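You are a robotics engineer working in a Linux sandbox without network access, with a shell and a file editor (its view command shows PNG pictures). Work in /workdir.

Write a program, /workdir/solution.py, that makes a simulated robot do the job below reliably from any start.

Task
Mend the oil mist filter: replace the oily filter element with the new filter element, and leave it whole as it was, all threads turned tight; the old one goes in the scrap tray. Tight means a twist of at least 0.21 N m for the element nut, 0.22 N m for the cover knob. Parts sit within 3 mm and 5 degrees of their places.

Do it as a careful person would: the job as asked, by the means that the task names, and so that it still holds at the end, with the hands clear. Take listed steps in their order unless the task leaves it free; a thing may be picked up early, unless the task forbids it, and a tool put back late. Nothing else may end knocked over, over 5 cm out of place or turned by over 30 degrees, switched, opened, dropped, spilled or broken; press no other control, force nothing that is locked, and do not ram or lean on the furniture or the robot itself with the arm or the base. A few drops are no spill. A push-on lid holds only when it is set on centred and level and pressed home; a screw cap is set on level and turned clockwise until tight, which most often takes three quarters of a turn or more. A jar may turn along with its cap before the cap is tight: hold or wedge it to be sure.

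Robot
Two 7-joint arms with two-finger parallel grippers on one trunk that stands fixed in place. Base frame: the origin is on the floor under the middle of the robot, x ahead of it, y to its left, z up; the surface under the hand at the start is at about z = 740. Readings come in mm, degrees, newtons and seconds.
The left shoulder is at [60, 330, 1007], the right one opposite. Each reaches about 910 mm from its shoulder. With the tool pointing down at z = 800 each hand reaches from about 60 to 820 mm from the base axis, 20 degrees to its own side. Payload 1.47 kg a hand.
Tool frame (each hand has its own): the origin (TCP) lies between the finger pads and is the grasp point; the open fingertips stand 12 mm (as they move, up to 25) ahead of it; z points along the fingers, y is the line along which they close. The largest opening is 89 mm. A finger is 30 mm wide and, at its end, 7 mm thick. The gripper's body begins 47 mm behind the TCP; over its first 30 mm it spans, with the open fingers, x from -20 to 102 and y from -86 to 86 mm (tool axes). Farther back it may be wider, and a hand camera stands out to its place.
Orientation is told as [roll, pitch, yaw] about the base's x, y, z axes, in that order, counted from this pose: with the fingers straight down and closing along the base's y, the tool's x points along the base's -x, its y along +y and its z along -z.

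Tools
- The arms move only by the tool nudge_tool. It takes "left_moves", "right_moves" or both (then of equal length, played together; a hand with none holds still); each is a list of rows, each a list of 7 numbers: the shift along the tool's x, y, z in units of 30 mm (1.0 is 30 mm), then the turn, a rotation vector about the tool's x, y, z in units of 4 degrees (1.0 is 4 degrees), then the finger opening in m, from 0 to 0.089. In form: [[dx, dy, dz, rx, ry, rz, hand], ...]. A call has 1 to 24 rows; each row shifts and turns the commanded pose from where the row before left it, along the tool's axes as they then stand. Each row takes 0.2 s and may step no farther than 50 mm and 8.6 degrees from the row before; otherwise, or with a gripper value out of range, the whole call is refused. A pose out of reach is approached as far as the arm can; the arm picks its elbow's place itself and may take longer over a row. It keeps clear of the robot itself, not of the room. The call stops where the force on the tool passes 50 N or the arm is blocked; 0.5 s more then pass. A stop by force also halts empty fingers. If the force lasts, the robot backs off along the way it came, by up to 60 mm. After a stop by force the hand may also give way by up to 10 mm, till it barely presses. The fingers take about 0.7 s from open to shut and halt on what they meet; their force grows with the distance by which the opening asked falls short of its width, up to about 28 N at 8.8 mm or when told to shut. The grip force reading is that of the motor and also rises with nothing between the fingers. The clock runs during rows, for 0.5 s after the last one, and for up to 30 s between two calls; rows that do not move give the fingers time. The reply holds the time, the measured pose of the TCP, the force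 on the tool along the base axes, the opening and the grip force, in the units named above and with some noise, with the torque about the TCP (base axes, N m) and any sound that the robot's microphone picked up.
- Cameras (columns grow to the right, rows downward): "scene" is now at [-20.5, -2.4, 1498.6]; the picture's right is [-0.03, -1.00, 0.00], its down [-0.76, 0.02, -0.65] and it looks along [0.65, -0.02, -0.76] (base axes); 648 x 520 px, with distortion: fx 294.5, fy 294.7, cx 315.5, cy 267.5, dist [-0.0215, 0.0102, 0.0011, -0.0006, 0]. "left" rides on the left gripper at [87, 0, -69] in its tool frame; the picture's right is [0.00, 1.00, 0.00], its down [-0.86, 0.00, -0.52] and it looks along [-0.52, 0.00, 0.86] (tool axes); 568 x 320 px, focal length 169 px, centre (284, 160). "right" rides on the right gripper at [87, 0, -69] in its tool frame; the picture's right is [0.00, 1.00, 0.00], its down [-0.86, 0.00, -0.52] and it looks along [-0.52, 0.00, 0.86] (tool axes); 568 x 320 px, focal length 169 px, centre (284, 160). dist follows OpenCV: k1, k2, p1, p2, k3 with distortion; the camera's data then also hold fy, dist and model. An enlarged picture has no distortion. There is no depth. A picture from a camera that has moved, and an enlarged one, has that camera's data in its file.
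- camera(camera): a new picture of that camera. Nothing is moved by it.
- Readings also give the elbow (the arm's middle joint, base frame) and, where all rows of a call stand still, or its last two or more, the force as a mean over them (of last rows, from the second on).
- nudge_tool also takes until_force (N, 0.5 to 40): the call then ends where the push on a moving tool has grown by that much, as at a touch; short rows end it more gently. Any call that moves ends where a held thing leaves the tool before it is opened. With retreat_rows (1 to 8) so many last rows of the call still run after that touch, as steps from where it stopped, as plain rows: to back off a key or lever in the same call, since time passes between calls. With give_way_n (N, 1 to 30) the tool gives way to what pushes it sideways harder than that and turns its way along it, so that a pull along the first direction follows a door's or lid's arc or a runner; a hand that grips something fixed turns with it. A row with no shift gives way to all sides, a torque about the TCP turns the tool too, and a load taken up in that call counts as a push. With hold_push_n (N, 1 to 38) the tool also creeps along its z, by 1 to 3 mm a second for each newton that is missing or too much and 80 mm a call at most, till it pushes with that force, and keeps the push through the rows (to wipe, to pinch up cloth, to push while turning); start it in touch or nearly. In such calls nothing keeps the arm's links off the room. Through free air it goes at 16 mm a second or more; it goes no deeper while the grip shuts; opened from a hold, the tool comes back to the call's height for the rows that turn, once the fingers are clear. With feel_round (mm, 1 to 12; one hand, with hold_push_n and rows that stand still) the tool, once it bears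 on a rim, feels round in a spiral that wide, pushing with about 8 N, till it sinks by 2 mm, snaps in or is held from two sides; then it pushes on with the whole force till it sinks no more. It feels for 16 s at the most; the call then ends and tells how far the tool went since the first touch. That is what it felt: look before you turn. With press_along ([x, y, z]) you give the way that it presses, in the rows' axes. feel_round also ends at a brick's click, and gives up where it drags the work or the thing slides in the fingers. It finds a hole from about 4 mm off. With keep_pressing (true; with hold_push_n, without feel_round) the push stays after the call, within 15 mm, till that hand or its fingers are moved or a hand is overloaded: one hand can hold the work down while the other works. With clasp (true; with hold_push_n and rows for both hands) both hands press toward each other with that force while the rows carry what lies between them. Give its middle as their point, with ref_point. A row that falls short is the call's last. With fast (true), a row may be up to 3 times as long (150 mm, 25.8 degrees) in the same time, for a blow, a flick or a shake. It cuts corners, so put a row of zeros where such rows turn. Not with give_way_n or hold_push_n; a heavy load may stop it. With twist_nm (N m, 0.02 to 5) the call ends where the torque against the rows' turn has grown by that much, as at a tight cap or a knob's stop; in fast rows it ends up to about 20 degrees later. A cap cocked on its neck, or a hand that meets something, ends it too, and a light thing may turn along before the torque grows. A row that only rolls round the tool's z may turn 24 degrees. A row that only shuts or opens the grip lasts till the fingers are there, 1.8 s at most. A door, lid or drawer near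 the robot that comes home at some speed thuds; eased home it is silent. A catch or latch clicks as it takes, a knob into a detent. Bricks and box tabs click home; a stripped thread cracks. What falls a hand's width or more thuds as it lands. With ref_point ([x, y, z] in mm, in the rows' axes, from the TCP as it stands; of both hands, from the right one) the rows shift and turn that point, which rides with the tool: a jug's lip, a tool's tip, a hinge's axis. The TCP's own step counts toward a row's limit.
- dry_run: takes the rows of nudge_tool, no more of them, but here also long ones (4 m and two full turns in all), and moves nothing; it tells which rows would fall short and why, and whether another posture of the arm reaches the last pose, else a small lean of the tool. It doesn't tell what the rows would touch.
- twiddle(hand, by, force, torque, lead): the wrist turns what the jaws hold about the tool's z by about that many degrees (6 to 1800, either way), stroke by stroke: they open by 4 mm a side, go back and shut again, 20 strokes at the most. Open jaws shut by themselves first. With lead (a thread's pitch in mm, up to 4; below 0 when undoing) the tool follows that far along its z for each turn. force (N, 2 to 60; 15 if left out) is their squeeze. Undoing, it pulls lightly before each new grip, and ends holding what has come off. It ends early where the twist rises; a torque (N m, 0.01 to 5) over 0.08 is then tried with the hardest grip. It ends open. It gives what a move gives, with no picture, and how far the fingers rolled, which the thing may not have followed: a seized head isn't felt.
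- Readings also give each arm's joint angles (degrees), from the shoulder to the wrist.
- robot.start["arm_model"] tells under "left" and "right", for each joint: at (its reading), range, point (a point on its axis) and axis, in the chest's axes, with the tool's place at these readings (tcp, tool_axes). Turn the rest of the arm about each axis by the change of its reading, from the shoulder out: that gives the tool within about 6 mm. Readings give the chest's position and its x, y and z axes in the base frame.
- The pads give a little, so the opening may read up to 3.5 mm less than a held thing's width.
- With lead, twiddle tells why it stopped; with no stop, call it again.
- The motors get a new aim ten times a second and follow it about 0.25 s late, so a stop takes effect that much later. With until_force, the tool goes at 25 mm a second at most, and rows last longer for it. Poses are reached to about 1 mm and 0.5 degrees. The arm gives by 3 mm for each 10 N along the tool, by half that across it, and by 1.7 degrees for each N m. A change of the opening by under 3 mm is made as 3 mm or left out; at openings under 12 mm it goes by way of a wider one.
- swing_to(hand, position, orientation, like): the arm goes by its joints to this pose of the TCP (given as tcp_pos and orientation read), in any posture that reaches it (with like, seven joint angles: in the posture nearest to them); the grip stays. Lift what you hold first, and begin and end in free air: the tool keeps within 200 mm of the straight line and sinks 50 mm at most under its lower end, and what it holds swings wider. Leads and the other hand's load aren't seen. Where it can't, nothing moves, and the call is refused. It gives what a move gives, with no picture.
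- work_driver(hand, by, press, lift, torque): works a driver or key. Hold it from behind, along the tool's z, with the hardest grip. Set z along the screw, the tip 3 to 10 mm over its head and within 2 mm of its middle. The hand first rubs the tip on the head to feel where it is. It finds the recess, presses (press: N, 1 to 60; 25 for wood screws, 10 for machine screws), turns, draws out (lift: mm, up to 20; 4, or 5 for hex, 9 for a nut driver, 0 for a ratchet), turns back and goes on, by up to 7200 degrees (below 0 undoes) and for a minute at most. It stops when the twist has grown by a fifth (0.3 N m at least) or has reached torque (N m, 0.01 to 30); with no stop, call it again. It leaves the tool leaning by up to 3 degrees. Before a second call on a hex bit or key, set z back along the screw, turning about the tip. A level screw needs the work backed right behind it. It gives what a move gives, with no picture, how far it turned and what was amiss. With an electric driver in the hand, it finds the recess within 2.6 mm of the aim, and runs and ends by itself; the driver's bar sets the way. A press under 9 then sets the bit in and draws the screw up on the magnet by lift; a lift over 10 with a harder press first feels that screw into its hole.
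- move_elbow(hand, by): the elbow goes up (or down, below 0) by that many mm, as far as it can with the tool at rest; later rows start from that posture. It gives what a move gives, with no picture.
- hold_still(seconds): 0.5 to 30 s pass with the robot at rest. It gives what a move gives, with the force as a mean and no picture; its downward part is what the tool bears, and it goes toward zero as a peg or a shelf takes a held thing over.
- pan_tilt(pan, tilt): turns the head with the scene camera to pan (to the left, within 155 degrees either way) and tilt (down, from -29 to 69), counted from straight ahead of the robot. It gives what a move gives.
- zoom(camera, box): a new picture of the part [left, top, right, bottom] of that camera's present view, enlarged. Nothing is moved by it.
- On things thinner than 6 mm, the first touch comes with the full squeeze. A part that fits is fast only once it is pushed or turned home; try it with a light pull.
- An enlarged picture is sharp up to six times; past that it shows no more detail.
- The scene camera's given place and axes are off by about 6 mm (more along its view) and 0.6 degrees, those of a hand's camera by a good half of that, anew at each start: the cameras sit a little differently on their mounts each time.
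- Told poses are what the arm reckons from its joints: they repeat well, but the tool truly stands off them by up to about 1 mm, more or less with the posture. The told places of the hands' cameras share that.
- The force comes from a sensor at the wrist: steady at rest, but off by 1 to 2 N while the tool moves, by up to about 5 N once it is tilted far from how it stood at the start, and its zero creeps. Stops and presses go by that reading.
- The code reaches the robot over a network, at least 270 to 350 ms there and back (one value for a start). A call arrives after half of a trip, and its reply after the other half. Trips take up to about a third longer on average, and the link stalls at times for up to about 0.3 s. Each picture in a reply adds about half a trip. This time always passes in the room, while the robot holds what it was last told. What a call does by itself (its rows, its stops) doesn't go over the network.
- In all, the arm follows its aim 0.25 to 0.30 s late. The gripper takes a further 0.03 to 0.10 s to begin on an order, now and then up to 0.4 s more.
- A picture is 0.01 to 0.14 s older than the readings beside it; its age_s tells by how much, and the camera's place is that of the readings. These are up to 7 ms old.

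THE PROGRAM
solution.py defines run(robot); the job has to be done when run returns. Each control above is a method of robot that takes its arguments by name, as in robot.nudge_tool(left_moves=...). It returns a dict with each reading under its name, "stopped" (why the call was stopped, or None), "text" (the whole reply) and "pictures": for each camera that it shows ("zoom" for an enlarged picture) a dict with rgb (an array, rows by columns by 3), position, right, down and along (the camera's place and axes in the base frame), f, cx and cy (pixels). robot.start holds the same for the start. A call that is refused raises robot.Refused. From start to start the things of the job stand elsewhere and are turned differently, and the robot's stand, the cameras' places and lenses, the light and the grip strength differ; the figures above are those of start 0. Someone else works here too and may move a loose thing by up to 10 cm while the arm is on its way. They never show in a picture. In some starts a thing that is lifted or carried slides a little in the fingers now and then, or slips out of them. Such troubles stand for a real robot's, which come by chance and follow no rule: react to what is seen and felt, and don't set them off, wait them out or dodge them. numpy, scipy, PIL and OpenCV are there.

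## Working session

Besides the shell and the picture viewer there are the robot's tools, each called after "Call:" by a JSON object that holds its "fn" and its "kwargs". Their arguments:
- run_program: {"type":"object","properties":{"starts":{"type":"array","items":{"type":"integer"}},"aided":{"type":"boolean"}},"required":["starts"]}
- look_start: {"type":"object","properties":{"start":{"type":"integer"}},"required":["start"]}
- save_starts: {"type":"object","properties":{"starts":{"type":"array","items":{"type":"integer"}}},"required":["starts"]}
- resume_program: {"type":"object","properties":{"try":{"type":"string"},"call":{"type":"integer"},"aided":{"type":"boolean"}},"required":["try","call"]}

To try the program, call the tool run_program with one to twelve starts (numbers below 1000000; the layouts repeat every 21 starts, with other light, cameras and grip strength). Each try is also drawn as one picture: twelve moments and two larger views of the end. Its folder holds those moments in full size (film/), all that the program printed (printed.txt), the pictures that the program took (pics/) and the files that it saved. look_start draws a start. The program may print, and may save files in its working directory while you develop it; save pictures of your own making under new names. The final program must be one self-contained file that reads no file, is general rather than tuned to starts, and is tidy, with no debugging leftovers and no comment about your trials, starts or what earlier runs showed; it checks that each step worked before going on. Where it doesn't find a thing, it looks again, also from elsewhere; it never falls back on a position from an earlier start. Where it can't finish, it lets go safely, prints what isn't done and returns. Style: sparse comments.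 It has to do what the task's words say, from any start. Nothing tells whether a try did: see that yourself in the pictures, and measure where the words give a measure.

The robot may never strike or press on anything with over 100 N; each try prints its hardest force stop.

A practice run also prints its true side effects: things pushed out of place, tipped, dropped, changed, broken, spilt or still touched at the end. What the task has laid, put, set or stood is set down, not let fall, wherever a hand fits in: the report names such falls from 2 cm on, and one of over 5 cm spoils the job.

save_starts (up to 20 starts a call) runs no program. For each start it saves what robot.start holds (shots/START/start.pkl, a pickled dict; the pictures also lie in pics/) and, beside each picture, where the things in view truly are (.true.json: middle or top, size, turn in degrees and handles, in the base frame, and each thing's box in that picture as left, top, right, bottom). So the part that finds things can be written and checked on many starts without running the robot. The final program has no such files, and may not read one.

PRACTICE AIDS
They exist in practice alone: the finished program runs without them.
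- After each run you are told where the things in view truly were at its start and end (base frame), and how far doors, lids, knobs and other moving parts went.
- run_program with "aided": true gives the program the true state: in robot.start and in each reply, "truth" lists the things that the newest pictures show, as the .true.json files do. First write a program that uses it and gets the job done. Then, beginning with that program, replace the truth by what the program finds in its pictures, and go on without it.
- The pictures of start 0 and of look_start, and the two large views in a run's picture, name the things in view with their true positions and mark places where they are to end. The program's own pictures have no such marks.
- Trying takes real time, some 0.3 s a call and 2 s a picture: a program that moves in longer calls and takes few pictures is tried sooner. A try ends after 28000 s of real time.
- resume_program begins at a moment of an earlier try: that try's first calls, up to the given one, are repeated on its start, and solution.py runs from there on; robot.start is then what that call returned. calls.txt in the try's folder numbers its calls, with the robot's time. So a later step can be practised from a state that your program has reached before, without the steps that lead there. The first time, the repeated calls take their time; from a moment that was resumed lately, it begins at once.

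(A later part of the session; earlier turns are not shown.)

```bash
cd /workdir && wc -l src/*.py && cat src/a_head.py src/b_parts.py src/c_view.py
```

```text
   65 src/a_head.py
   90 src/b_parts.py
  171 src/c_view.py
  163 src/d_find.py
   78 src/e_hand.py
  187 src/f_arm.py
  133 src/g_bench.py
  497 src/h_job.py
 1384 total
"""Replaces the element of the oil mist filter. Lengths are in mm, angles in degrees, poses in the base frame."""
from collections import namedtuple
from functools import cache, cached_property

import cv2
import numpy as np
from scipy.optimize import least_squares
from scipy.spatial.transform import Rotation as Rot

UP = np.array([0.0, 0.0, 1.0])
TABLE, BOARD, BOARD_DEPTH = 740.0, 750.0, 330.0

Pose = namedtuple('Pose', 'centre axis')
Tool = namedtuple('Tool', 'at axes')
Grasp = namedtuple('Grasp', 'tool grip gap')


class Trouble(Exception):
    """A step did not work."""


class Slipped(Trouble):
    """The hand has lost what it held."""


def norm(v):
    return np.linalg.norm(v, axis=-1)


def unit(v):
    return v / (norm(v)[..., None] + 1e-9)


def turn(axis, angle):
    return Rot.from_rotvec(np.multiply(axis, angle), degrees=True).as_matrix()


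def angle_between(a, b):
    return np.degrees(np.arccos(np.clip(a @ b, -1, 1)))


def turn_onto(a, b):
    return turn(unit(np.cross(a, b)), angle_between(a, b))


def heading(angle):
    angle = np.radians(angle)
    return np.stack([np.cos(angle), np.sin(angle), np.zeros_like(angle)], -1)


def bearing_of(v):
    return np.degrees(np.arctan2(v[..., 1], v[..., 0]))


def wrap(angle):
    return (angle + 180) % 360 - 180


def grid(*ranges):
    return np.stack(np.meshgrid(*ranges, indexing='ij'), -1).reshape(-1, len(ranges))


BENCH = grid(np.arange(200.0, 1000, 2.5), np.arange(-500.0, 800, 2.5), [0.0]).reshape(320, 520, 3)


# The elevations of the eye from which a circle on a turned part can be seen.
TOP, FOOT, SIDE, ANY = (-90, 180), (-180, 90), (-65, 65), (-180, 180)
TOP_FACE, FOOT_FACE, BOSS = (25, 155), (-155, -25), (-180, 22)

# Bounds of log brightness, log red/green and log blue/green, all against the grey board.
COLOURS = {
    'black': ((-9, -0.42), (-0.15, 0.13), (-0.13, 0.11)),
    'blue': ((-9, 9), (-9, -0.12), (0.2, 9)),
    'brass': ((-9, 9), (-0.08, 0.32), (-9, -0.22)),
    'brown': ((-9, 0), (0.25, 0.7), (-9, -0.22)),
    'pale': ((-0.5, 9), (-0.12, 0.13), (-0.2, 0.08)),
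    'red': ((-9, 9), (0.4, 9), (-0.25, 0.4)),
    'green': ((-9, 9), (-9, -0.1), (-9, 0.05)),
    'grey': ((-1.2, 0.5), (-0.11, 0.11), (-0.11, 0.11)),
}


class Shape:
    """A turned shape: its circular edges, straight walls and painted circles, with heights counted from its middle."""

    def __init__(self, rings, walls=(), paint=()):
        self.rings, self.walls, self.paint = list(rings), list(walls), list(paint)

    def marks(self, step):
        """Rows of radius, height, bearing, lowest and highest eye, side of a wall (or 0) and colour (or -1)."""
        rows = []
        for r, h, seen, *colour in self.rings + self.paint:
            n = max(6, int(2 * np.pi * r / step / (2 if colour else 1)))
            shade = list(COLOURS).index(colour[0]) if colour else -1
            rows += [(r, h, (k + 0.5) * 2 * np.pi / n, *np.radians(seen), 0, shade) for k in range(n)]
        for r, low, high in self.walls:
            n = max(1, round((high - low) / step))
            rows += [(r, low + (k + 0.5) * (high - low) / n, 0, -4, 4, side, -1) for k in range(n) for side in (-1, 1)]
        return np.array(rows, np.float32).T

    def raised(self, by):
        return Shape([(r, h + by, seen) for r, h, seen in self.rings], [(r, a + by, b + by) for r, a, b in self.walls],
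                     [(r, h + by, seen, colour) for r, h, seen, colour in self.paint])

    def __add__(self, other):
        return Shape(self.rings + other.rings, self.walls + other.walls, self.paint + other.paint)


def element_shape(pleats):
    return Shape([(22.8, 30, TOP), (22.8, -30, FOOT), (10.3, 30, TOP_FACE), (10.3, -30, FOOT_FACE),
                  (21.5, 26, SIDE), (21.5, -26, SIDE)], [(22.5, -30, 30)],
                 [(17, 30, TOP_FACE, 'black'), (17, -30, FOOT_FACE, 'black'),
                  (21, 12, SIDE, pleats), (21, 0, SIDE, pleats), (21, -12, SIDE, pleats)])


KNOB_SHAPE = Shape([(16.5, 10.5, (-60, 65)), (16.5, 10.5, (120, 180)), (17.6, 8.5, (85, 120)), (17.1, -6, FOOT),
                    (8.3, -10.5, BOSS), (3.6, -10.5, FOOT_FACE)], [(17.6, -6, 9)],
                   [(11, 10.5, TOP_FACE, 'black'), (13, -6.5, FOOT_FACE, 'black'), (17, 2, SIDE, 'black')])
NUT_SHAPE = Shape([(13.5, 8, TOP), (4.5, 8, TOP_FACE), (13.5, -4, FOOT), (7.5, -8, BOSS), (4.5, -8, FOOT_FACE)],
                  [(13.8, -4, 8)], [(9, 8, TOP_FACE, 'brass'), (11, -4, FOOT_FACE, 'brass'), (13.5, 2, SIDE, 'brass')])
DISC_SHAPE = Shape([(21.6, 4, TOP), (5.5, 4, TOP_FACE), (21.6, -4, FOOT), (5.5, -4, FOOT_FACE)], [(22, -4, 4)],
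                   [(14, 4, TOP_FACE, 'blue'), (14, -4, FOOT_FACE, 'blue'), (22, 0, SIDE, 'blue')])
COVER_SHAPE = Shape([(29, 45.5, ANY), (34, -48, FOOT), (34, -44, TOP), (27, -48, FOOT_FACE)], [(29, -42, 46)])
HOUSING_SHAPE = Shape([(45.8, 57, TOP), (36.5, 58, TOP_FACE)])
ROD_SHAPE = Shape([(2.6, 157, TOP)], [(3, 138, 156)])
FILTER_SHAPE = HOUSING_SHAPE + KNOB_SHAPE.raised(158.5) + Shape([(21.5, 120, TOP)], [(29, 60, 146)], [(19, 120, ANY, 'blue')])
ROD_TOP, PITCH = 157.0, 1.0


class Part:
    """A part of the filter. Fitted, its middle is `seat` over the board; `thread` is the length that it screws down.

    It is worked with the fingers leaning by `tilt` and the TCP `hold` over its middle.
    """

    def __init__(self, name, shape, radius, half, seat, tilt, hold, thread=0, symmetric=False):
        self.name, self.shape, self.radius, self.half, self.seat = name, shape, radius, half, seat
        self.tilt, self.hold, self.thread, self.symmetric = tilt, hold, thread, symmetric
        self.girth = max(radius, *(ring[0] for ring in shape.rings))
        self.size = np.hypot(radius, half)
        self.gap = 2 * self.girth + 16

    def depth(self, rise):
        """How far its lowest point lies under its middle, given the upward share of its axis."""
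        return self.half * np.abs(rise) + self.girth * np.sqrt(np.maximum(1 - np.square(rise), 0))


KNOB = Part('cover knob', KNOB_SHAPE, 18, 10.5, 158.5, 0, 16.7, thread=6)
COVER = Part('filter cover', COVER_SHAPE, 29, 48, 100, 45, 30)
NUT = Part('element nut', NUT_SHAPE, 14, 8, 128, 0, 19.7, thread=7)
DISC = Part('pressure disc', DISC_SHAPE, 22, 4, 116, 0, 20.9, symmetric=True)
OLD = Part('oily element', element_shape('brown'), 23, 30, 82, 45, 20, symmetric=True)
NEW = Part('new element', element_shape('pale'), 23, 30, 82, 45, 20, symmetric=True)


class View:
    """A picture with its camera. The mount is the camera's error of place and aim; the white is the board's colour."""

    def __init__(self, picture, mount, white):
        self.rgb = np.asarray(picture['rgb'], np.float32)
        self.told_at = np.array(picture['position'], float)
        self.told_axes = Rot.from_matrix(np.array([picture[k] for k in ('right', 'down', 'along')]).T).as_matrix()
        self.f, self.mid = picture['f'], np.array([picture['cx'], picture['cy']], float)
        self.white = white
        self.blind = np.zeros(self.rgb.shape[:2], np.uint8)
        self.cues = {}
        self.correct(mount)

    def correct(self, mount):
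        self.at = self.told_at + self.told_axes @ mount[:3]
        self.axes = self.told_axes @ turn(mount[3:], 1)

    def project(self, points):
        v = (points - self.at) @ self.axes
        return v[..., :2] / np.maximum(v[..., 2:], 1.0) * self.f + self.mid - 0.5

    def ground(self, uv, z):
        uv = (np.asarray(uv, float) + 0.5 - self.mid) / self.f
        ray = np.concatenate([uv, np.ones(uv.shape[:-1] + (1,))], -1) @ self.axes.T
        return self.at + ray * (z - self.at[2]) / np.minimum(ray[..., 2:], -1e-3)

    def scale(self, point):
        return self.f / max((point - self.at) @ self.axes[:, 2], 20.0)

    def hide(self, points):
        hull = cv2.convexHull(np.clip(self.project(points), -9999, 9999).astype(np.int32))
        cv2.fillConvexPoly(self.blind, hull, 1)

    def pixels(self, uv):
        """The row and column of each place, and whether the picture shows the room there."""
        height, width = self.blind.shape
        col = np.clip(uv[..., 0] + 0.5, 0, width - 1).astype(np.int32)
        row = np.clip(uv[..., 1] + 0.5, 0, height - 1).astype(np.int32)
        return row, col, (col > 1) & (row > 1) & (col < width - 2) & (row < height - 2) & (self.blind[row, col] == 0)

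    @cached_property
    def smooth(self):
        return cv2.GaussianBlur(self.rgb, (0, 0), 1.0)

    def sample(self, uv):
        uv = uv.astype(np.float32)
        return cv2.remap(self.smooth, uv[..., 0], uv[..., 1], cv2.INTER_LINEAR, borderMode=cv2.BORDER_REPLICATE)

    @cached_property
    def colours(self):
        r, g, b = np.log((self.smooth + 4) / (self.white + 4)).transpose(2, 0, 1)
        features = ((r + g + b) / 3, 0.25), (r - g, 0.1), (b - g, 0.1)
        return {name: np.prod([np.clip(0.5 + np.minimum(x - low, high - x) / soft, 0, 1)
                               for (x, soft), (low, high) in zip(features, bounds)], 0).astype(np.float32)
                for name, bounds in COLOURS.items()}

    def cue_maps(self, slack):
        """Edge evidence in eight directions, spread over the slack (pixels) and less in clutter; then the colours."""
        slack = int(np.clip(round(slack), 1, 12))
        if slack not in self.cues:
            shade = np.log(cv2.GaussianBlur(self.rgb, (0, 0), 0.6 + 0.12 * slack) + 25)
            gx, gy = cv2.Sobel(shade, -1, 1, 0), cv2.Sobel(shade, -1, 0, 1)
            slope = np.array([norm(gx * np.sin(a) - gy * np.cos(a)) for a in np.arange(8) * np.pi / 8], np.float32)
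            edges = np.maximum(slope - np.roll(slope, 4, 0), 0) ** 2
            edges /= edges + (2.5 * np.median(slope[:, ::4, ::4]) + 0.02) ** 2
            edges *= (slope.max(0) / (cv2.dilate(slope.max(0), np.ones((3, 3))) + 1e-6)) ** 3
            pad = cv2.getStructuringElement(cv2.MORPH_ELLIPSE, (slack + 1 | 1,) * 2)
            edges = np.array([cv2.GaussianBlur(cv2.dilate(e, pad), (0, 0), 0.4 + 0.25 * slack) for e in edges])
            clutter = cv2.GaussianBlur(edges.mean(0), (0, 0), 6 + 3 * slack)
            self.cues[slack] = np.concatenate([edges - clutter, list(self.colours.values())])
        return self.cues[slack]


def outline(marks, centres, axes, eye):
    """For each pose: the points of the marks, their tangents, and whether they show to the eye."""
    r, h, bearing, low, high, side, _ = marks
    to_eye = (eye - centres).astype(np.float32)
    axes = axes.astype(np.float32)
    above = (to_eye * axes).sum(-1, keepdims=True)
    radial = to_eye - above * axes + np.float32([1e-3, 2e-3, 3e-3])
    away = norm(radial)[:, None]
    frame = np.stack([unit(radial), np.cross(axes, unit(radial)), axes], 1)
    wall = side != 0
    bearing = bearing + side * np.arccos(np.minimum(r / away, 1))
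    c, s = np.cos(bearing), np.sin(bearing)
    elevation = np.arctan2(above - h, away * c - r)
    shows = (elevation >= low) & (elevation <= high) & (~wall | (away > 1.2 * r))
    points = np.stack([r * c, r * s, h + 0 * c], -1) @ frame + centres[:, None].astype(np.float32)
    return points, np.stack([-s * ~wall, c * ~wall, wall + 0 * c], -1) @ frame, shows


def match(views, shape, centres, axes, slack, step=8.0):
    """How well the pictures bear out the shape in each pose, from 0 to 1; edges may be off by the slack."""
    marks = shape.marks(step)
    colour = marks[6].astype(np.int32)
    kinds = (colour[:, None] == np.unique(colour)).astype(np.float32)
    found, sought = np.zeros((2, len(centres), kinds.shape[1]))
    for view in views:
        scale = view.scale(np.median(centres, 0))
        maps = view.cue_maps(2 * slack * scale)
        for k in range(0, len(centres), 2000):
            batch = slice(k, k + 2000)
            points, tangents, shows = outline(marks, centres[batch], axes[batch], view.at)
            uv = view.project(points)
            run = view.project(points + tangents) - uv
            direction = np.round(np.arctan2(run[..., 1], run[..., 0]) * (8 / np.pi)).astype(np.int32) % 8
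            row, col, in_view = view.pixels(uv)
            weight = shows * np.where(colour < 0, norm(run) / scale, 1) * np.where(in_view, 1, 0.25)
            found[batch] += (maps[np.where(colour < 0, direction, 8 + colour), row, col] * in_view * weight) @ kinds
            sought[batch] += weight @ kinds
    paint = (found[:, 1:] + 1.6) / (sought[:, 1:] + 2)
    return found[:, 0] / (sought[:, 0] + 1e-6) * np.prod(0.25 + 0.75 * paint, 1)


def find_edges(view, uv, normal, reach):
    """Along each normal, the offset (pixels) of the likeliest edge within reach, and its strength from 0 to 1."""
    steps = np.arange(-np.ceil(reach) - 2, np.ceil(reach) + 2.1, 0.5)
    along = np.stack([-normal[:, 1], normal[:, 0]], -1)
    line = uv[:, None] + normal[:, None] * steps[None, :, None]
    shade = sum(view.sample(line + k * along[:, None]) for k in (-2.0, 0.0, 2.0)) / 3
    slope = norm(shade[:, 4:] - shade[:, :-4])
    steps = steps[2:-2]
    strength = slope / (slope + 3.0 + 0.02 * shade.mean((1, 2))[:, None])
    peak = np.zeros_like(slope, bool)
    peak[:, 1:-1] = (slope[:, 1:-1] >= slope[:, :-2]) & (slope[:, 1:-1] > slope[:, 2:])
    best = np.argmax(peak * (0.02 * np.log1p(slope) + strength) * np.exp(-0.35 * (steps / reach) ** 2), 1)
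    best = np.clip(best, 1, len(steps) - 2)
    row = np.arange(len(uv))
    a, b, c = slope[row, best - 1], slope[row, best], slope[row, best + 1]
    shift = np.clip(0.25 * (a - c) / np.minimum(a - 2 * b + c, -1e-6), -0.5, 0.5)
    return steps[best] + shift, strength[row, best] * peak[row, best]


def fit_edges(views, shape, place, start, spread, reaches=(2.5, 1.8, 1.2, 0.8), usual=0.0):
    """Fits the numbers that place() makes a pose of, near their usual values, so that the outline lies on edges."""
    marks = shape.marks(1.5)
    marks = marks[:, marks[6] < 0]
    x = np.array(start, float)
    for reach in reaches:
        centre, axis = place(x)
        found = []
        for view in views:
            points, tangents, shows = (a[0] for a in outline(marks, centre[None], axis[None], view.at))
            uv, scale = view.project(points), view.scale(centre)
            run = view.project(points + 0.2 * tangents) - uv
            keep = shows & view.pixels(uv)[2]
            if keep.sum() > 10:
                uv, run = uv[keep], run[keep]
                normal = unit(run[:, ::-1] * [1, -1])
                shift, strength = find_edges(view, uv, normal, max(reach * scale, 1.5))
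                weight = strength ** 2 * np.minimum(norm(run) * 5 / scale, 1)
                soft = np.full(len(uv), np.hypot(0.15 + 0.2 * reach, 0.6 / scale))
                found.append((view, points[keep] - centre, uv + normal * shift[:, None], normal / scale, weight, soft))
        if not found:
            break
        weight, soft = (np.concatenate([f[k] for f in found]) for k in (4, 5))

        def misses(y):
            c, a = place(y)
            lean = turn_onto(axis, a)
            return np.concatenate([((v.project(c + off @ lean.T) - uv) * n).sum(1) for v, off, uv, n, *_ in found])

        prior = 8.0 / np.square(spread)
        for _ in range(4):
            miss = misses(x)
            slope = np.array([misses(x + d) - miss for d in 0.05 * np.eye(len(x))]) / 0.05
            pull = slope * weight / (1 + (miss / soft) ** 2) ** 2 / soft ** 2
            x = x - np.linalg.solve(pull @ slope.T + np.diag(prior), pull @ miss + prior * (x - usual))
    return x
```

```bash
cd /workdir && cat src/d_find.py src/e_hand.py
```

```text
def best_upright(views, shape, centre, reach, slack):
    """The best matching place for an upright shape at the centre's height and within reach of it, with its score."""
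    span = np.arange(-reach, reach + 0.1, slack)
    centres = centre + grid(span, span, [0.0])
    scores = match(views, shape, centres, np.tile(UP, (len(centres), 1)), slack, min(3 + 2 * slack, 8))
    return centres[scores.argmax()], scores.max()


def score_of(views, shape, pose):
    return float(match(views, shape, pose.centre[None], pose.axis[None], 0.8, 3.0)[0])


def calibrate(views, filter_at):
    """Finds the filter's place and the camera's mount from views of the knob taken all round it."""
    knob = filter_at + KNOB.seat * UP
    seen = [v.project(best_upright([v], KNOB.shape, knob, 20, 1.0)[0] + KNOB.half * UP) for v in views]
    start, spread = np.r_[filter_at, np.zeros(6)], np.array([10, 10, 2, 4, 4, 4, 0.4, 0.4, 0.4])

    def place(x):
        for view in views:
            view.correct(x[3:])
        return Pose(x[:3], UP)

    def misses(x):
        top = place(x).centre + (KNOB.seat + KNOB.half) * UP
        return np.concatenate([(v.project(top) - uv) / v.scale(top) for v, uv in zip(views, seen)] + [(x - start) / spread])

    x = least_squares(misses, start, loss='soft_l1').x
    shape = KNOB.shape.raised(KNOB.seat) + HOUSING_SHAPE
    x = fit_edges(views, shape, place, x, spread, (3, 2.5, 2, 1.5, 1, 0.8), start)
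    knob = Pose(place(x).centre + KNOB.seat * UP, UP)
    return x[:3], x[3:], min(score_of([v], KNOB.shape, knob) for v in views)


def evolve(views, part, centres, axes, slacks=(4.0, 3.0, 2.0, 1.4, 1.0)):
    """Breeds the best of the given poses into ever better ones."""
    rng = np.random.default_rng(0)
    for slack in slacks:
        best = np.argsort(-match(views, part.shape, centres, axes, slack, 3 + 1.5 * slack))[:80].repeat(50)
        stray = rng.uniform(0, slack, (len(best), 1)) * (np.arange(len(best)) % 50 > 0)[:, None]
        centres = centres[best] + stray * rng.normal(size=(len(best), 3))
        axes = unit(axes[best] + stray * 1.5 / part.size * rng.normal(size=(len(best), 3)))
    best = match(views, part.shape, centres, axes, slacks[-1], 4.0).argmax()
    return Pose(centres[best], axes[best])


def fit_pose(views, shape, pose, shift=(3, 3, 3), lean=5.0):
    """Refines a pose, which is expected to be right within the given shifts and lean."""
    across = turn_onto(UP, pose.axis * np.copysign(1, pose.axis[2]))[:, :2]

    def place(x):
        return Pose(pose.centre + x[:3], turn(across @ x[3:], 1) @ pose.axis)

    return place(fit_edges(views, shape, place, np.zeros(5), np.r_[shift, lean, lean]))


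def board_colour(view):
    """The colour of the grey board: that of most of the bench in front of the robot that is not green."""
    row, col, in_view = view.pixels(view.project(grid(np.arange(480, 800, 8.0), np.arange(-150, 450, 8.0), [BOARD])))
    rgb = view.smooth[row[in_view], col[in_view]]
    return np.median(rgb[rgb[:, 1] < 0.53 * (rgb[:, 0] + rgb[:, 2])], 0)


def plan_view(view, values, z):
    """The values that the picture has over the bench's map at this height; 0 where it shows nothing."""
    row, col, in_view = view.pixels(view.project(BENCH + z * UP))
    return values[row, col] * in_view


def patches(mask):
    """The outlines of a map's patches in the base frame, the largest first."""
    mask = cv2.morphologyEx(mask.astype(np.uint8), cv2.MORPH_CLOSE, np.ones((3, 3)))
    mask = cv2.morphologyEx(mask, cv2.MORPH_OPEN, np.ones((5, 5)))
    found = sorted(cv2.findContours(mask, cv2.RETR_EXTERNAL, cv2.CHAIN_APPROX_NONE)[0], key=cv2.contourArea, reverse=True)
    return [BENCH[c[:, 0, 1], c[:, 0, 0], :2].astype(np.float32) for c in found]


class Box:
    """An upright box round the given outline, with its longer side first."""

    def __init__(self, points, low, high):
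        middle, (a, b), yaw = cv2.minAreaRect(points)
        self.centre = np.array([*middle, (low + high) / 2])
        self.half = np.array([max(a, b), min(a, b), high - low]) / 2
        self.axes = turn(UP, yaw if a > b else yaw + 90)

    def corners(self, margin=0.0):
        return self.centre + (grid((-1, 1), (-1, 1), (-1, 1)) * (self.half + margin)) @ self.axes.T

    def outside(self, points):
        """How far the points lie outside the box's ground plan."""
        return (np.abs((points - self.centre) @ self.axes) - self.half)[..., :2].max(-1)


def find_tray(view):
    red = view.colours['red']
    for points in patches(np.minimum(plan_view(view, red, BOARD + 2), plan_view(view, red, BOARD + 35)) > 0.5):
        tray = Box(points, BOARD, BOARD + 35)
        if norm(tray.half[:2] - [63, 48]) < 12:
            return tray
    return None


def find_board(view, filter_at):
    """The board's far side merges with the leaflet, so that side is reckoned from its depth."""
    for points in patches((plan_view(view, view.colours['grey'], BOARD) > 0.5) & (BENCH[..., 0] < filter_at[0] + 110)):
        board = Box(points, TABLE, BOARD)
        if board.outside(filter_at) < 0 and board.half[0] > 250:
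            board.axes[:, 1] *= np.sign(board.axes[0, 1])
            board.centre += (BOARD_DEPTH / 2 - board.half[1]) * board.axes[:, 1]
            board.half[1] = BOARD_DEPTH / 2
            return board
    return None


def find_bare(view):
    """Where the bench's map shows bare board or table."""
    rough = norm(cv2.morphologyEx(np.log(view.smooth + 25), cv2.MORPH_GRADIENT, np.ones((3, 3))))
    return plan_view(view, (rough < 0.13) & (np.maximum(view.colours['grey'], view.colours['green']) > 0.3), BOARD)


def resting_poses(view, part, floor, count):
    """The likeliest poses, well apart, of the part standing or lying on the given points of the floor."""
    large = part.size > 30
    ways = [(part.half, UP), (part.half, -UP)] + [(part.girth, a) for a in heading(np.arange(0, 180, 12 if large else 20))]
    tints = [view.colours[mark[3]] for mark in part.shape.paint] or [np.ones_like(view.blind)]
    tinted = cv2.dilate(np.max(tints, 0), np.ones((9, 9))) > 0.5
    centres, axes = [], []
    for height, axis in ways:
        row, col, in_view = view.pixels(view.project(floor + height * UP))
        centres.append(floor[in_view & tinted[row, col]] + height * UP)
        axes.append(np.tile(axis, (len(centres[-1]), 1)))
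    centres, axes = np.vstack(centres), np.vstack(axes)
    scores = match([view], part.shape, centres, axes, 2.5, part.size / 5) if len(centres) else np.zeros(1)
    poses = []
    while len(poses) < count and scores.max() > 0.05:
        poses.append(Pose(centres[scores.argmax()], axes[scores.argmax()]))
        scores[norm(centres - poses[-1].centre) < part.size] = 0
    return poses


def any_pose(views, part, near, rise):
    """The best pose of the part on the first view's line of sight to a point, up to the given rise above it."""
    rng = np.random.default_rng(0)
    sight = views[0].at - near
    centres = near + rng.uniform(-12, rise, (40000, 1)) * sight / sight[2] + rng.normal(size=(40000, 3)) * part.size * [0.3, 0.3, 0]
    pose = evolve(views, part, centres, unit(rng.normal(size=(40000, 3))), (5.0, 4.0, 3.0, 2.0, 1.4, 1.0))
    if part.symmetric:
        return fit_pose(views, part.shape, Pose(pose.centre, pose.axis * np.copysign(1, pose.axis[2])))
    shifts = np.linspace(-8, 8, 100)[:, None] * pose.axis
    over = evolve(views, part, pose.centre + shifts, np.tile(-pose.axis, (100, 1)), (2.0, 1.4, 1.0))
    return max((fit_pose(views, part.shape, p) for p in (pose, over)), key=lambda p: way_up_score(views, part, p))


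def way_up_score(views, part, pose):
    """The score of a pose, with more weight on the boss under a knob or nut where that should be in sight."""
    score = score_of(views, part.shape, pose)
    boss = Shape([ring for ring in part.shape.rings if ring[2] == BOSS])
    if boss.rings and any(unit(v.at - pose.centre) @ pose.axis < 0.1 for v in views):
        score += score_of(views, boss, pose) - 0.2
    return score


DOWN = np.diag([-1.0, 1.0, -1.0])
CAMERA = Tool(np.array([86.7, 0.0, -69.3]), Rot.from_euler('xyz', [-31.14, 0, 90], degrees=True).as_matrix())
ROW_UNITS = np.array([30, 30, 30, 4, 4, 4, 1000])


def facing(bearing, tilt=0.0):
    """Tool axes with the camera towards the bearing and the fingers leaning that way by the tilt."""
    return turn(UP, bearing) @ turn([0, -1, 0], tilt) @ turn(UP, 180) @ DOWN


def rotation(a, b):
    return Rot.from_matrix(a.axes.T @ b.axes).as_rotvec(degrees=True)


def between(a, b, share):
    return Tool(a.at + share * (b.at - a.at), a.axes @ turn(rotation(a, b), share))


def raised(tool, by):
    return Tool(tool.at + by * UP, tool.axes)


def carried(tool, grip):
    """The pose of a part that has the given pose in the tool frame."""
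    return Pose(tool.at + tool.axes @ grip.centre, tool.axes @ grip.axis)


def holding(centre, axes, grip):
    """The tool that has a part, held in the given grip, at the centre."""
    return Tool(centre - axes @ grip.centre, axes)


def pitched(pitch):
    """A part's axis in the tool frame; upright when the fingers lean by the same angle."""
    return heading(pitch)[..., [1, 2, 0]] * [1, 1, -1]


def pitch_of(grip):
    return np.degrees(np.arctan2(grip.axis[0], -grip.axis[2]))


def working_grip(part):
    return Pose(-part.hold * pitched(part.tilt), pitched(part.tilt))


def tips(opening):
    """How far the fingertips stand ahead of the TCP."""
    return np.sqrt(55 ** 2 - (opening / 2 - 9.035) ** 2) - 30.04


def hand_blocks(opening):
    """The corners of the pads, links and palm in the tool frame."""
    end, inner = tips(opening), opening / 2
    blocks = [grid((-15.5, 15.5), (inner - 0.5, inner + 8), (end - 55, end + 0.5)),
              grid((-11, 11), (inner, inner + 13), (end - 55, end - 16)),
              np.vstack([grid((-12, 12), (inner + 5, inner + 28), (end - 60, end - 38)), grid((-14, 14), (15, 66), (-85,))])]
    return blocks + [b * [1, -1, 1] for b in blocks] + [grid((-20, 36), (-48, 48), (-70, -47))]


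@cache
def hand_points(*openings):
    """Points all over the hand with its camera and wrist, in the tool frame."""
    blocks = [grid((36, 102), (-35, 35), (-90, -47)), grid((-42, 42), (-48, 48), (-250, -110))]
    blocks += [block for opening in openings for block in hand_blocks(opening)]
    share = np.linspace(0, 1, 9)[:, None, None, None]
    return np.unique(np.vstack([(share * b + (1 - share) * b[:, None]).reshape(-1, 3) for b in blocks]), axis=0)


def cylinder(pose, radius, half):
    across = turn_onto(UP, pose.axis * np.copysign(1, pose.axis[2]))
    rim = radius * heading(np.arange(0, 360, 20)) @ across.T
    return pose.centre + np.vstack([rim + half * pose.axis, rim - half * pose.axis])


def part_points(part, pose):
    return np.vstack([cylinder(pose, r * part.girth, h * part.half) for r in (0.15, 0.55, 1) for h in (0, 0.33, 0.67, 1)])
```

```bash
cd /workdir && cat src/f_arm.py src/g_bench.py
```

```text
class Arm:
    """One arm with its gripper and camera. The aim is the commanded pose, the tool the measured one."""

    def __init__(self, robot, side):
        self.robot, self.side = robot, side
        self.shoulder = np.array([60.0, 330.0 if side == 'left' else -330.0, 1007.0])
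        self.mount, self.white, self.offsets = np.zeros(6), np.ones(3), []
        self.held, self.grip, self.gap = None, None, 89.0
        self.read(robot.start)
        self.aim = self.tool

    def read(self, reply):
        at, angles, torque, self.opening, joints = (
            reply[f'{self.side}_{name}'] for name in ('tcp_pos', 'orientation', 'torque', 'opening', 'joint angles'))
        self.tool = Tool(np.array(at), Rot.from_euler('xyz', angles, degrees=True).as_matrix() @ DOWN)
        self.twist, self.wrist = torque[2], joints[6]

    def bearing(self, point):
        return bearing_of(point - self.shoulder)

    def spin(self, tool):
        """How far the hand is turned from having its camera away from the shoulder."""
        return wrap(bearing_of(tool.axes[:, 1]) + 90 - self.bearing(tool.at))

    def stretch(self, tool):
        """The distance from shoulder to wrist; the arm is straight at about 635."""
        along = (self.shoulder - tool.at) @ tool.axes[:, 2] + 247
        return np.hypot(along, norm((self.shoulder - tool.at) @ tool.axes[:, :2]) - 76)

    def strain(self, tool):
        """A cost for poses near the ends of the arm's range."""
        spin, stretch = abs(self.spin(tool)), self.stretch(tool)
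        awkward = spin > 160 or not 230 < stretch < 640
        return np.inf if awkward else spin / 15 + max(stretch - 590, 300 - stretch, 0) / 3

    def rows(self, tools, step=45.0, swing=8.4):
        rows = []
        for a, b in zip([self.aim, *tools], tools):
            twist = rotation(a, b)
            n = int(max(1, np.ceil(norm(b.at - a.at) / step), np.ceil(norm(twist) / swing)))
            rows += [[*(b.at - a.at) / n @ a.axes @ turn(twist, k / n), *twist / n, self.gap] for k in range(n)]
        return rows

    def roll_rows(self, angle, rate=24.0):
        n = max(1, int(np.ceil(abs(angle) / rate)))
        return n * [[0, 0, 0, 0, 0, angle / n, self.gap]]

    def rest_rows(self, count):
        return count * self.roll_rows(0)

    def moves(self, rows):
        return {f'{self.side}_moves': (np.array(rows) / ROW_UNITS).tolist()}

    def play(self, rows, **stops):
        """Runs rows of shift, turn and opening, and tells whether they were stopped."""
        for k in range(0, len(rows), 24):
            reply = self.robot.nudge_tool(**self.moves(rows[k:k + 24]), **stops)
            self.read(reply)
            for row in rows[k:k + 24]:
                self.aim = Tool(self.aim.at + self.aim.axes @ row[:3], self.aim.axes @ turn(row[3:6], 1))
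            if reply['stopped'] or norm(self.aim.at - self.tool.at) > 7:
                self.aim = self.tool
            if self.held and (self.opening < 2 * self.held.radius - 8 or 'left the tool' in (reply['stopped'] or '')):
                self.held = None
                raise Slipped('it slipped out of the fingers')
            if reply['stopped']:
                return True
        return False

    def move(self, *tools, step=45.0, rest=0):
        if self.play(self.rows(tools, step) + self.rest_rows(rest)):
            raise Trouble('the arm was stopped on its way')

    def reaches(self, tools):
        return 'fall short' not in self.robot.dry_run(**self.moves(self.rows(tools, 1000, 90)))['text']

    def settle(self, tool):
        """Goes to the pose and makes up for the joints' friction."""
        for _ in range(4):
            self.move(tool, step=15, rest=2)
            if norm(self.tool.at - tool.at) < 0.5 and norm(rotation(self.tool, tool)) < 0.4:
                break
            self.aim = between(self.aim, self.tool, 0.8)
        self.aim = tool

    def feel(self, z, step=4.0, force=4.0):
        """Goes straight up or down to the height, and tells whether it met something first."""
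        goal = raised(self.aim, z - self.aim.at[2])
        for attempt in range(4):
            before = self.tool.at[2]
            if not self.play(self.rows([goal], step if attempt == 0 else min(step, 3)), until_force=force):
                return False
            self.aim = raised(goal, self.tool.at[2] - z)
            if attempt and abs(self.tool.at[2] - before) < 1.5:
                break
        return True

    def fingers(self, gap):
        self.gap = min(gap, 89.0)
        self.play(self.rest_rows(1))

    def shut_on(self, part, grip):
        self.fingers(0)
        if not 2 * part.radius - 4 < self.opening < 2 * part.girth + 3:
            raise Trouble('the fingers did not close on it')
        self.held, self.grip = part, grip

    def release(self, gap):
        self.held = None
        self.fingers(gap)

    def points(self):
        """Points all over the hand and its load, in the tool frame."""
        hand = hand_points(round(self.opening), round(self.gap or self.opening))
        return np.vstack([hand, part_points(self.held, self.grip)]) if self.held else hand

    def enter(self):
        """Swings the arm over the middle of the bench, and takes the board's colour."""
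        at = np.array([520, 0.4 * self.shoulder[1], 1070])
        self.aim = Tool(at, facing(self.bearing(at), 35))
        angles = Rot.from_matrix(self.aim.axes @ DOWN).as_euler('xyz', degrees=True)
        self.read(self.robot.swing_to(hand=self.side, position=at.tolist(), orientation=angles.tolist(),
                                      like=[20, 0, 0, 90, 0, 80, 0]))
        if norm(self.tool.at - at) > 7:
            self.aim = self.tool
        self.move(self.aim, rest=2)
        self.white = board_colour(self.look())

    def retire(self):
        """Takes the hand up and back to its own side."""
        rest = np.array([250, 1.36 * self.shoulder[1], 1100])
        self.move(raised(self.aim, max(1000 - self.aim.at[2], 0)))
        self.move(Tool(rest, facing(bearing_of(self.aim.axes[:, 1]) + 90)))

    def picture(self, box=None):
        if box is None:
            return self.robot.camera(camera=self.side)['pictures'][self.side]
        return self.robot.zoom(camera=self.side, box=[int(edge) for edge in box])['pictures']['zoom']

    def view(self, picture):
        """Makes a view of a picture. Its camera's place also gives a fresher reading of the tool."""
        axes = Rot.from_matrix(np.array([picture[k] for k in ('right', 'down', 'along')]).T).as_matrix() @ CAMERA.axes.T
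        at = picture['position'] - axes @ CAMERA.at
        self.offsets.append(at - self.tool.at)
        offset = np.median(self.offsets, 0)
        self.tool = Tool(at - offset, axes)
        view = View({**picture, 'position': picture['position'] - offset}, self.mount, self.white)
        for block in hand_blocks(self.opening):
            view.hide(self.tool.at + block @ axes.T)
        return view

    def look(self, point=None, size=None):
        """A view of the hand's camera, enlarged to be `size` high around the point if one is given."""
        if point is None:
            return self.view(self.picture())
        v = ((point - self.tool.at) @ self.tool.axes - CAMERA.at) @ CAMERA.axes
        mid, depth = np.array([284, 160]), max(v[2], 20)
        half = mid * np.clip(169 * size / depth / 320, 1 / 6, 1)
        centre = np.clip(mid + 169 * v[:2] / depth, half, 2 * mid - half)
        return self.view(self.picture([*centre - half, *centre + half]))

    def look_wide(self):
        """The camera's whole view, pieced together from four enlarged quarters."""
        whole, quarters = self.picture(), []
        for top, left in grid((0, 160), (0, 284)):
            rgb = self.picture([left, top, left + 284, top + 160])['rgb']
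            quarters.append(rgb * (whole['rgb'][top:top + 160, left:left + 284].mean() / rgb.mean()))
        rgb = np.vstack([np.hstack(quarters[:2]), np.hstack(quarters[2:])])
        return self.view({**whole, 'rgb': rgb, **{k: 2 * whole[k] for k in ('f', 'cx', 'cy')}})

    def measure_grip(self):
        """Looks how the held part lies in the fingers now."""
        part, grip = self.held, self.grip
        view = self.look(carried(self.tool, grip).centre, 40 + 2 * part.size)
        usual = np.array([*grip.centre[::2], pitch_of(grip)])

        def place(x):
            return Pose(self.tool.at + x[..., :2] @ self.tool.axes[:, ::2].T, pitched(x[..., 2]) @ self.tool.axes.T)

        slides = grid(np.arange(-16, 16.1), np.arange(-8, 20.1), np.arange(-28, 28.1, 4))
        scores = match([view], part.shape, *place(usual + slides), 1.0, 4.0) - 0.002 * norm(slides * [1, 1, 0.5])
        start = usual + slides[scores.argmax()]
        x = fit_edges([view], part.shape, place, start, [2, 2, 3], (1.8, 1.2, 0.8), start)
        if score_of([view], part.shape, place(x)) > 0.1:
            self.grip = Pose(np.array([x[0], 0, x[1]]), pitched(x[2]))


def map_cells(points):
    cells = np.round((points[..., :2] - BENCH[0, 0, :2]) / 2.5).astype(np.int32)
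    return np.clip(cells[..., 0], 0, BENCH.shape[0] - 1), np.clip(cells[..., 1], 0, BENCH.shape[1] - 1)


def clearance(relief, tool, points):
    """How far the tool could sink before one of its points meets the relief."""
    points = tool.at + points @ tool.axes.T
    return (points[:, 2] - relief[map_cells(points)]).min()


class Bench:
    """What is known of the bench. A part that is in the hand or lost has no pose."""

    def __init__(self, filter_at, board, tray, bare):
        self.filter_at, self.board, self.tray, self.bare = filter_at, board, tray, bare
        self.poses = {part: self.seat(part) for part in (OLD, DISC, NUT, COVER, KNOB)}

    def seat(self, part, rise=0.0):
        return Pose(self.filter_at + (part.seat + rise) * UP, UP)

    def on_rod(self, pose):
        return norm((pose.centre - self.filter_at)[:2]) < 7 and abs(pose.axis[2]) > 0.96

    def in_tray(self, pose):
        return self.tray.outside(pose.centre) < -15 and pose.centre[2] < BOARD + 45

    def stack(self):
        return [part for part, pose in self.poses.items() if self.on_rod(pose)]

    def move_filter(self, to):
        for part in self.stack():
            self.poses[part] = Pose(self.poses[part].centre + to - self.filter_at, self.poses[part].axis)
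        self.filter_at = to

    def floor(self, points):
        return np.where(self.tray.outside(points) < 0, BOARD + 4, np.where(self.board.outside(points) < 0, BOARD, TABLE))

    def floor_points(self):
        points = grid(np.arange(250, 950, 4.0), np.arange(-450, 750, 4.0), [0.0])
        points[:, 2] = self.floor(points)
        return points[norm((points - self.filter_at)[:, :2]) > 30]

    def stands(self, part, pose):
        return pose.axis[2] > 0.99 and abs(pose.centre[2] - part.half - self.floor(pose.centre)) < 5

    def relief(self, without=None, margin=0):
        """The height of everything on the bench's map, widened by the margin."""
        along, across = np.moveaxis((BENCH - self.filter_at) @ self.board.axes[:, :2], -1, 0)
        behind = (BENCH - self.board.centre) @ self.board.axes[:, 1] - self.board.half[1]
        away, wall = np.hypot(along, across), self.tray.outside(BENCH)
        relief = np.full(away.shape, TABLE, np.float32)
        for where, height in ((self.board.outside(BENCH) < 3, 0), (wall < 0, 4), (np.abs(wall + 1) < 6, 36),
                              (np.abs(along) < 235, np.minimum(1.3 * behind + 5, 265)),
                              ((np.abs(along) < 56) & (np.abs(across) < 58), 11),
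                              ((np.abs(along) < 79) & (np.abs(across) < 23), 54), (away < 48, 59), (away < 7, ROD_TOP)):
            relief = np.maximum(relief, np.where(where, BOARD + height, TABLE))
        for part, pose in self.poses.items():
            if part is not without:
                rims, mask = cylinder(pose, part.girth + 1, part.half), np.zeros(away.shape, np.uint8)
                cv2.fillConvexPoly(mask, cv2.convexHull(np.stack(map_cells(rims)[::-1], -1)), 1)
                relief = np.maximum(relief, mask * rims[:, 2].max())
        return cv2.dilate(relief, cv2.getStructuringElement(cv2.MORPH_ELLIPSE, (2 * int(margin / 2.5) + 1,) * 2))

    def free_spots(self, room):
        """Points of bare floor with that much room around them, and a cost for each."""
        free = self.bare & (self.relief() <= self.floor(BENCH) + 1)
        space = 2.5 * cv2.distanceTransform(free.astype(np.uint8), cv2.DIST_L2, 5)[::8, ::8]
        spots = BENCH[::8, ::8][space > room]
        spots[:, 2] = self.floor(spots)
        cost = norm(spots - self.filter_at) / 15 + 20 * (spots[:, 2] < BOARD) + np.maximum(45 - space[space > room], 0) / 3
        for centre, wanted in [(self.filter_at, 140)] + [(pose.centre, 100) for pose in self.poses.values()]:
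            cost += np.maximum(wanted - norm((spots - centre)[:, :2]), 0)
        return spots, cost

    def mask(self, view, part):
        """Blinds the view to what could be mistaken for the part."""
        for other, pose in self.poses.items():
            if other is not part and not self.on_rod(pose):
                view.hide(cylinder(pose, other.girth + 3, other.half + 3))
        view.hide(self.board.centre + grid((-230, 230), (self.board.half[1] + 20, 400), (5,)) @ self.board.axes.T)
        if part is COVER:
            view.hide(self.tray.corners(6))
            view.hide(cylinder(Pose(self.filter_at + 20 * UP, UP), 75, 20))
            cv2.polylines(view.blind, [cv2.convexHull(view.project(self.board.corners()[1::2]).astype(np.int32))], True, 1, 9)


def snapped(part, axis):
    """The axis, made exactly vertical if it nearly is."""
    axis = -axis if part.symmetric and axis[2] < 0 else axis
    return np.sign(axis[2]) * UP if abs(axis[2]) > 0.992 else axis


def upright_lean(pitch):
    """For a part held at this pitch: how far from upright it can best be set down, and the hand's tilt for that."""
    return min((abs(lean), abs(wrap(pitch - lean) - 10), wrap(pitch - lean))
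               for lean in (0, -90, 90, 180) if -46 < wrap(pitch - lean) < 66)[::2]


def grips_for(part, pitch, ups):
    """Grips at this pitch, each with a cost, that keep the hand over the part's lowest point for each way up."""
    axis, hand = pitched(pitch), hand_points(2 * part.radius)
    centres = grid(np.arange(-45, 46, 3.0), [0.0], np.arange(-12, 70, 2.0))
    fits = centres[:, 2] - part.depth(axis[2]) > -42
    for up in ups:
        fits &= (hand @ up).min() - centres @ up + part.depth(axis @ up) > 1.5
    centres = centres[fits]
    _, low, high = part.shape.walls[0]
    line = centres[:, None] + np.arange(low + 0.5, high)[:, None] * axis
    inside = np.minimum(15 - np.abs(line[..., 0]), 18 - np.abs(line[..., 2] + 18 - tips(2 * part.radius)))
    contact = np.clip(inside / 3, 0, 1).sum(1)
    cost = 2 * np.maximum(14 - contact, 0) + norm(centres - [0, 0, 10]) / 4
    return [(cost[k], Pose(centres[k], axis)) for k in np.flatnonzero(contact > 3)]


def grasps(arm, part, pose, working):
    """Ways to take the part as cost, tool and grip: the working grip, or any that help to set it upright."""
    found = []
    for axis in (pose.axis, -pose.axis) if part.symmetric and not working else (pose.axis,):
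        frame = turn(UP, bearing_of(axis) if abs(axis[2]) < 1 else arm.bearing(pose.centre))
        frame = frame @ turn([0, 1, 0], angle_between(axis, UP))
        for spin, pitch in grid(np.arange(0, 360, 15), [part.tilt] if working else np.arange(-180, 180, 15)):
            axes = frame @ facing(spin, pitch)
            strain = arm.strain(Tool(pose.centre, axes))
            if axes[2, 2] > -0.42 or abs(axes[2, 1]) > 0.6 or strain == np.inf:
                continue
            lean, tilt = upright_lean(pitch)
            strain += 2 * lean + 30 * abs(axes[2, 1]) + (abs(tilt - 15) + abs(np.degrees(np.arcsin(axes[2, 0])) - 15)) / 5
            grips = [(0, working_grip(part))] if working else grips_for(part, pitch, (axes[2], pitched(tilt)))
            found += [(strain + cost, holding(pose.centre, axes, grip), grip) for cost, grip in grips]
    return sorted(found, key=lambda grasp: grasp[0])
```

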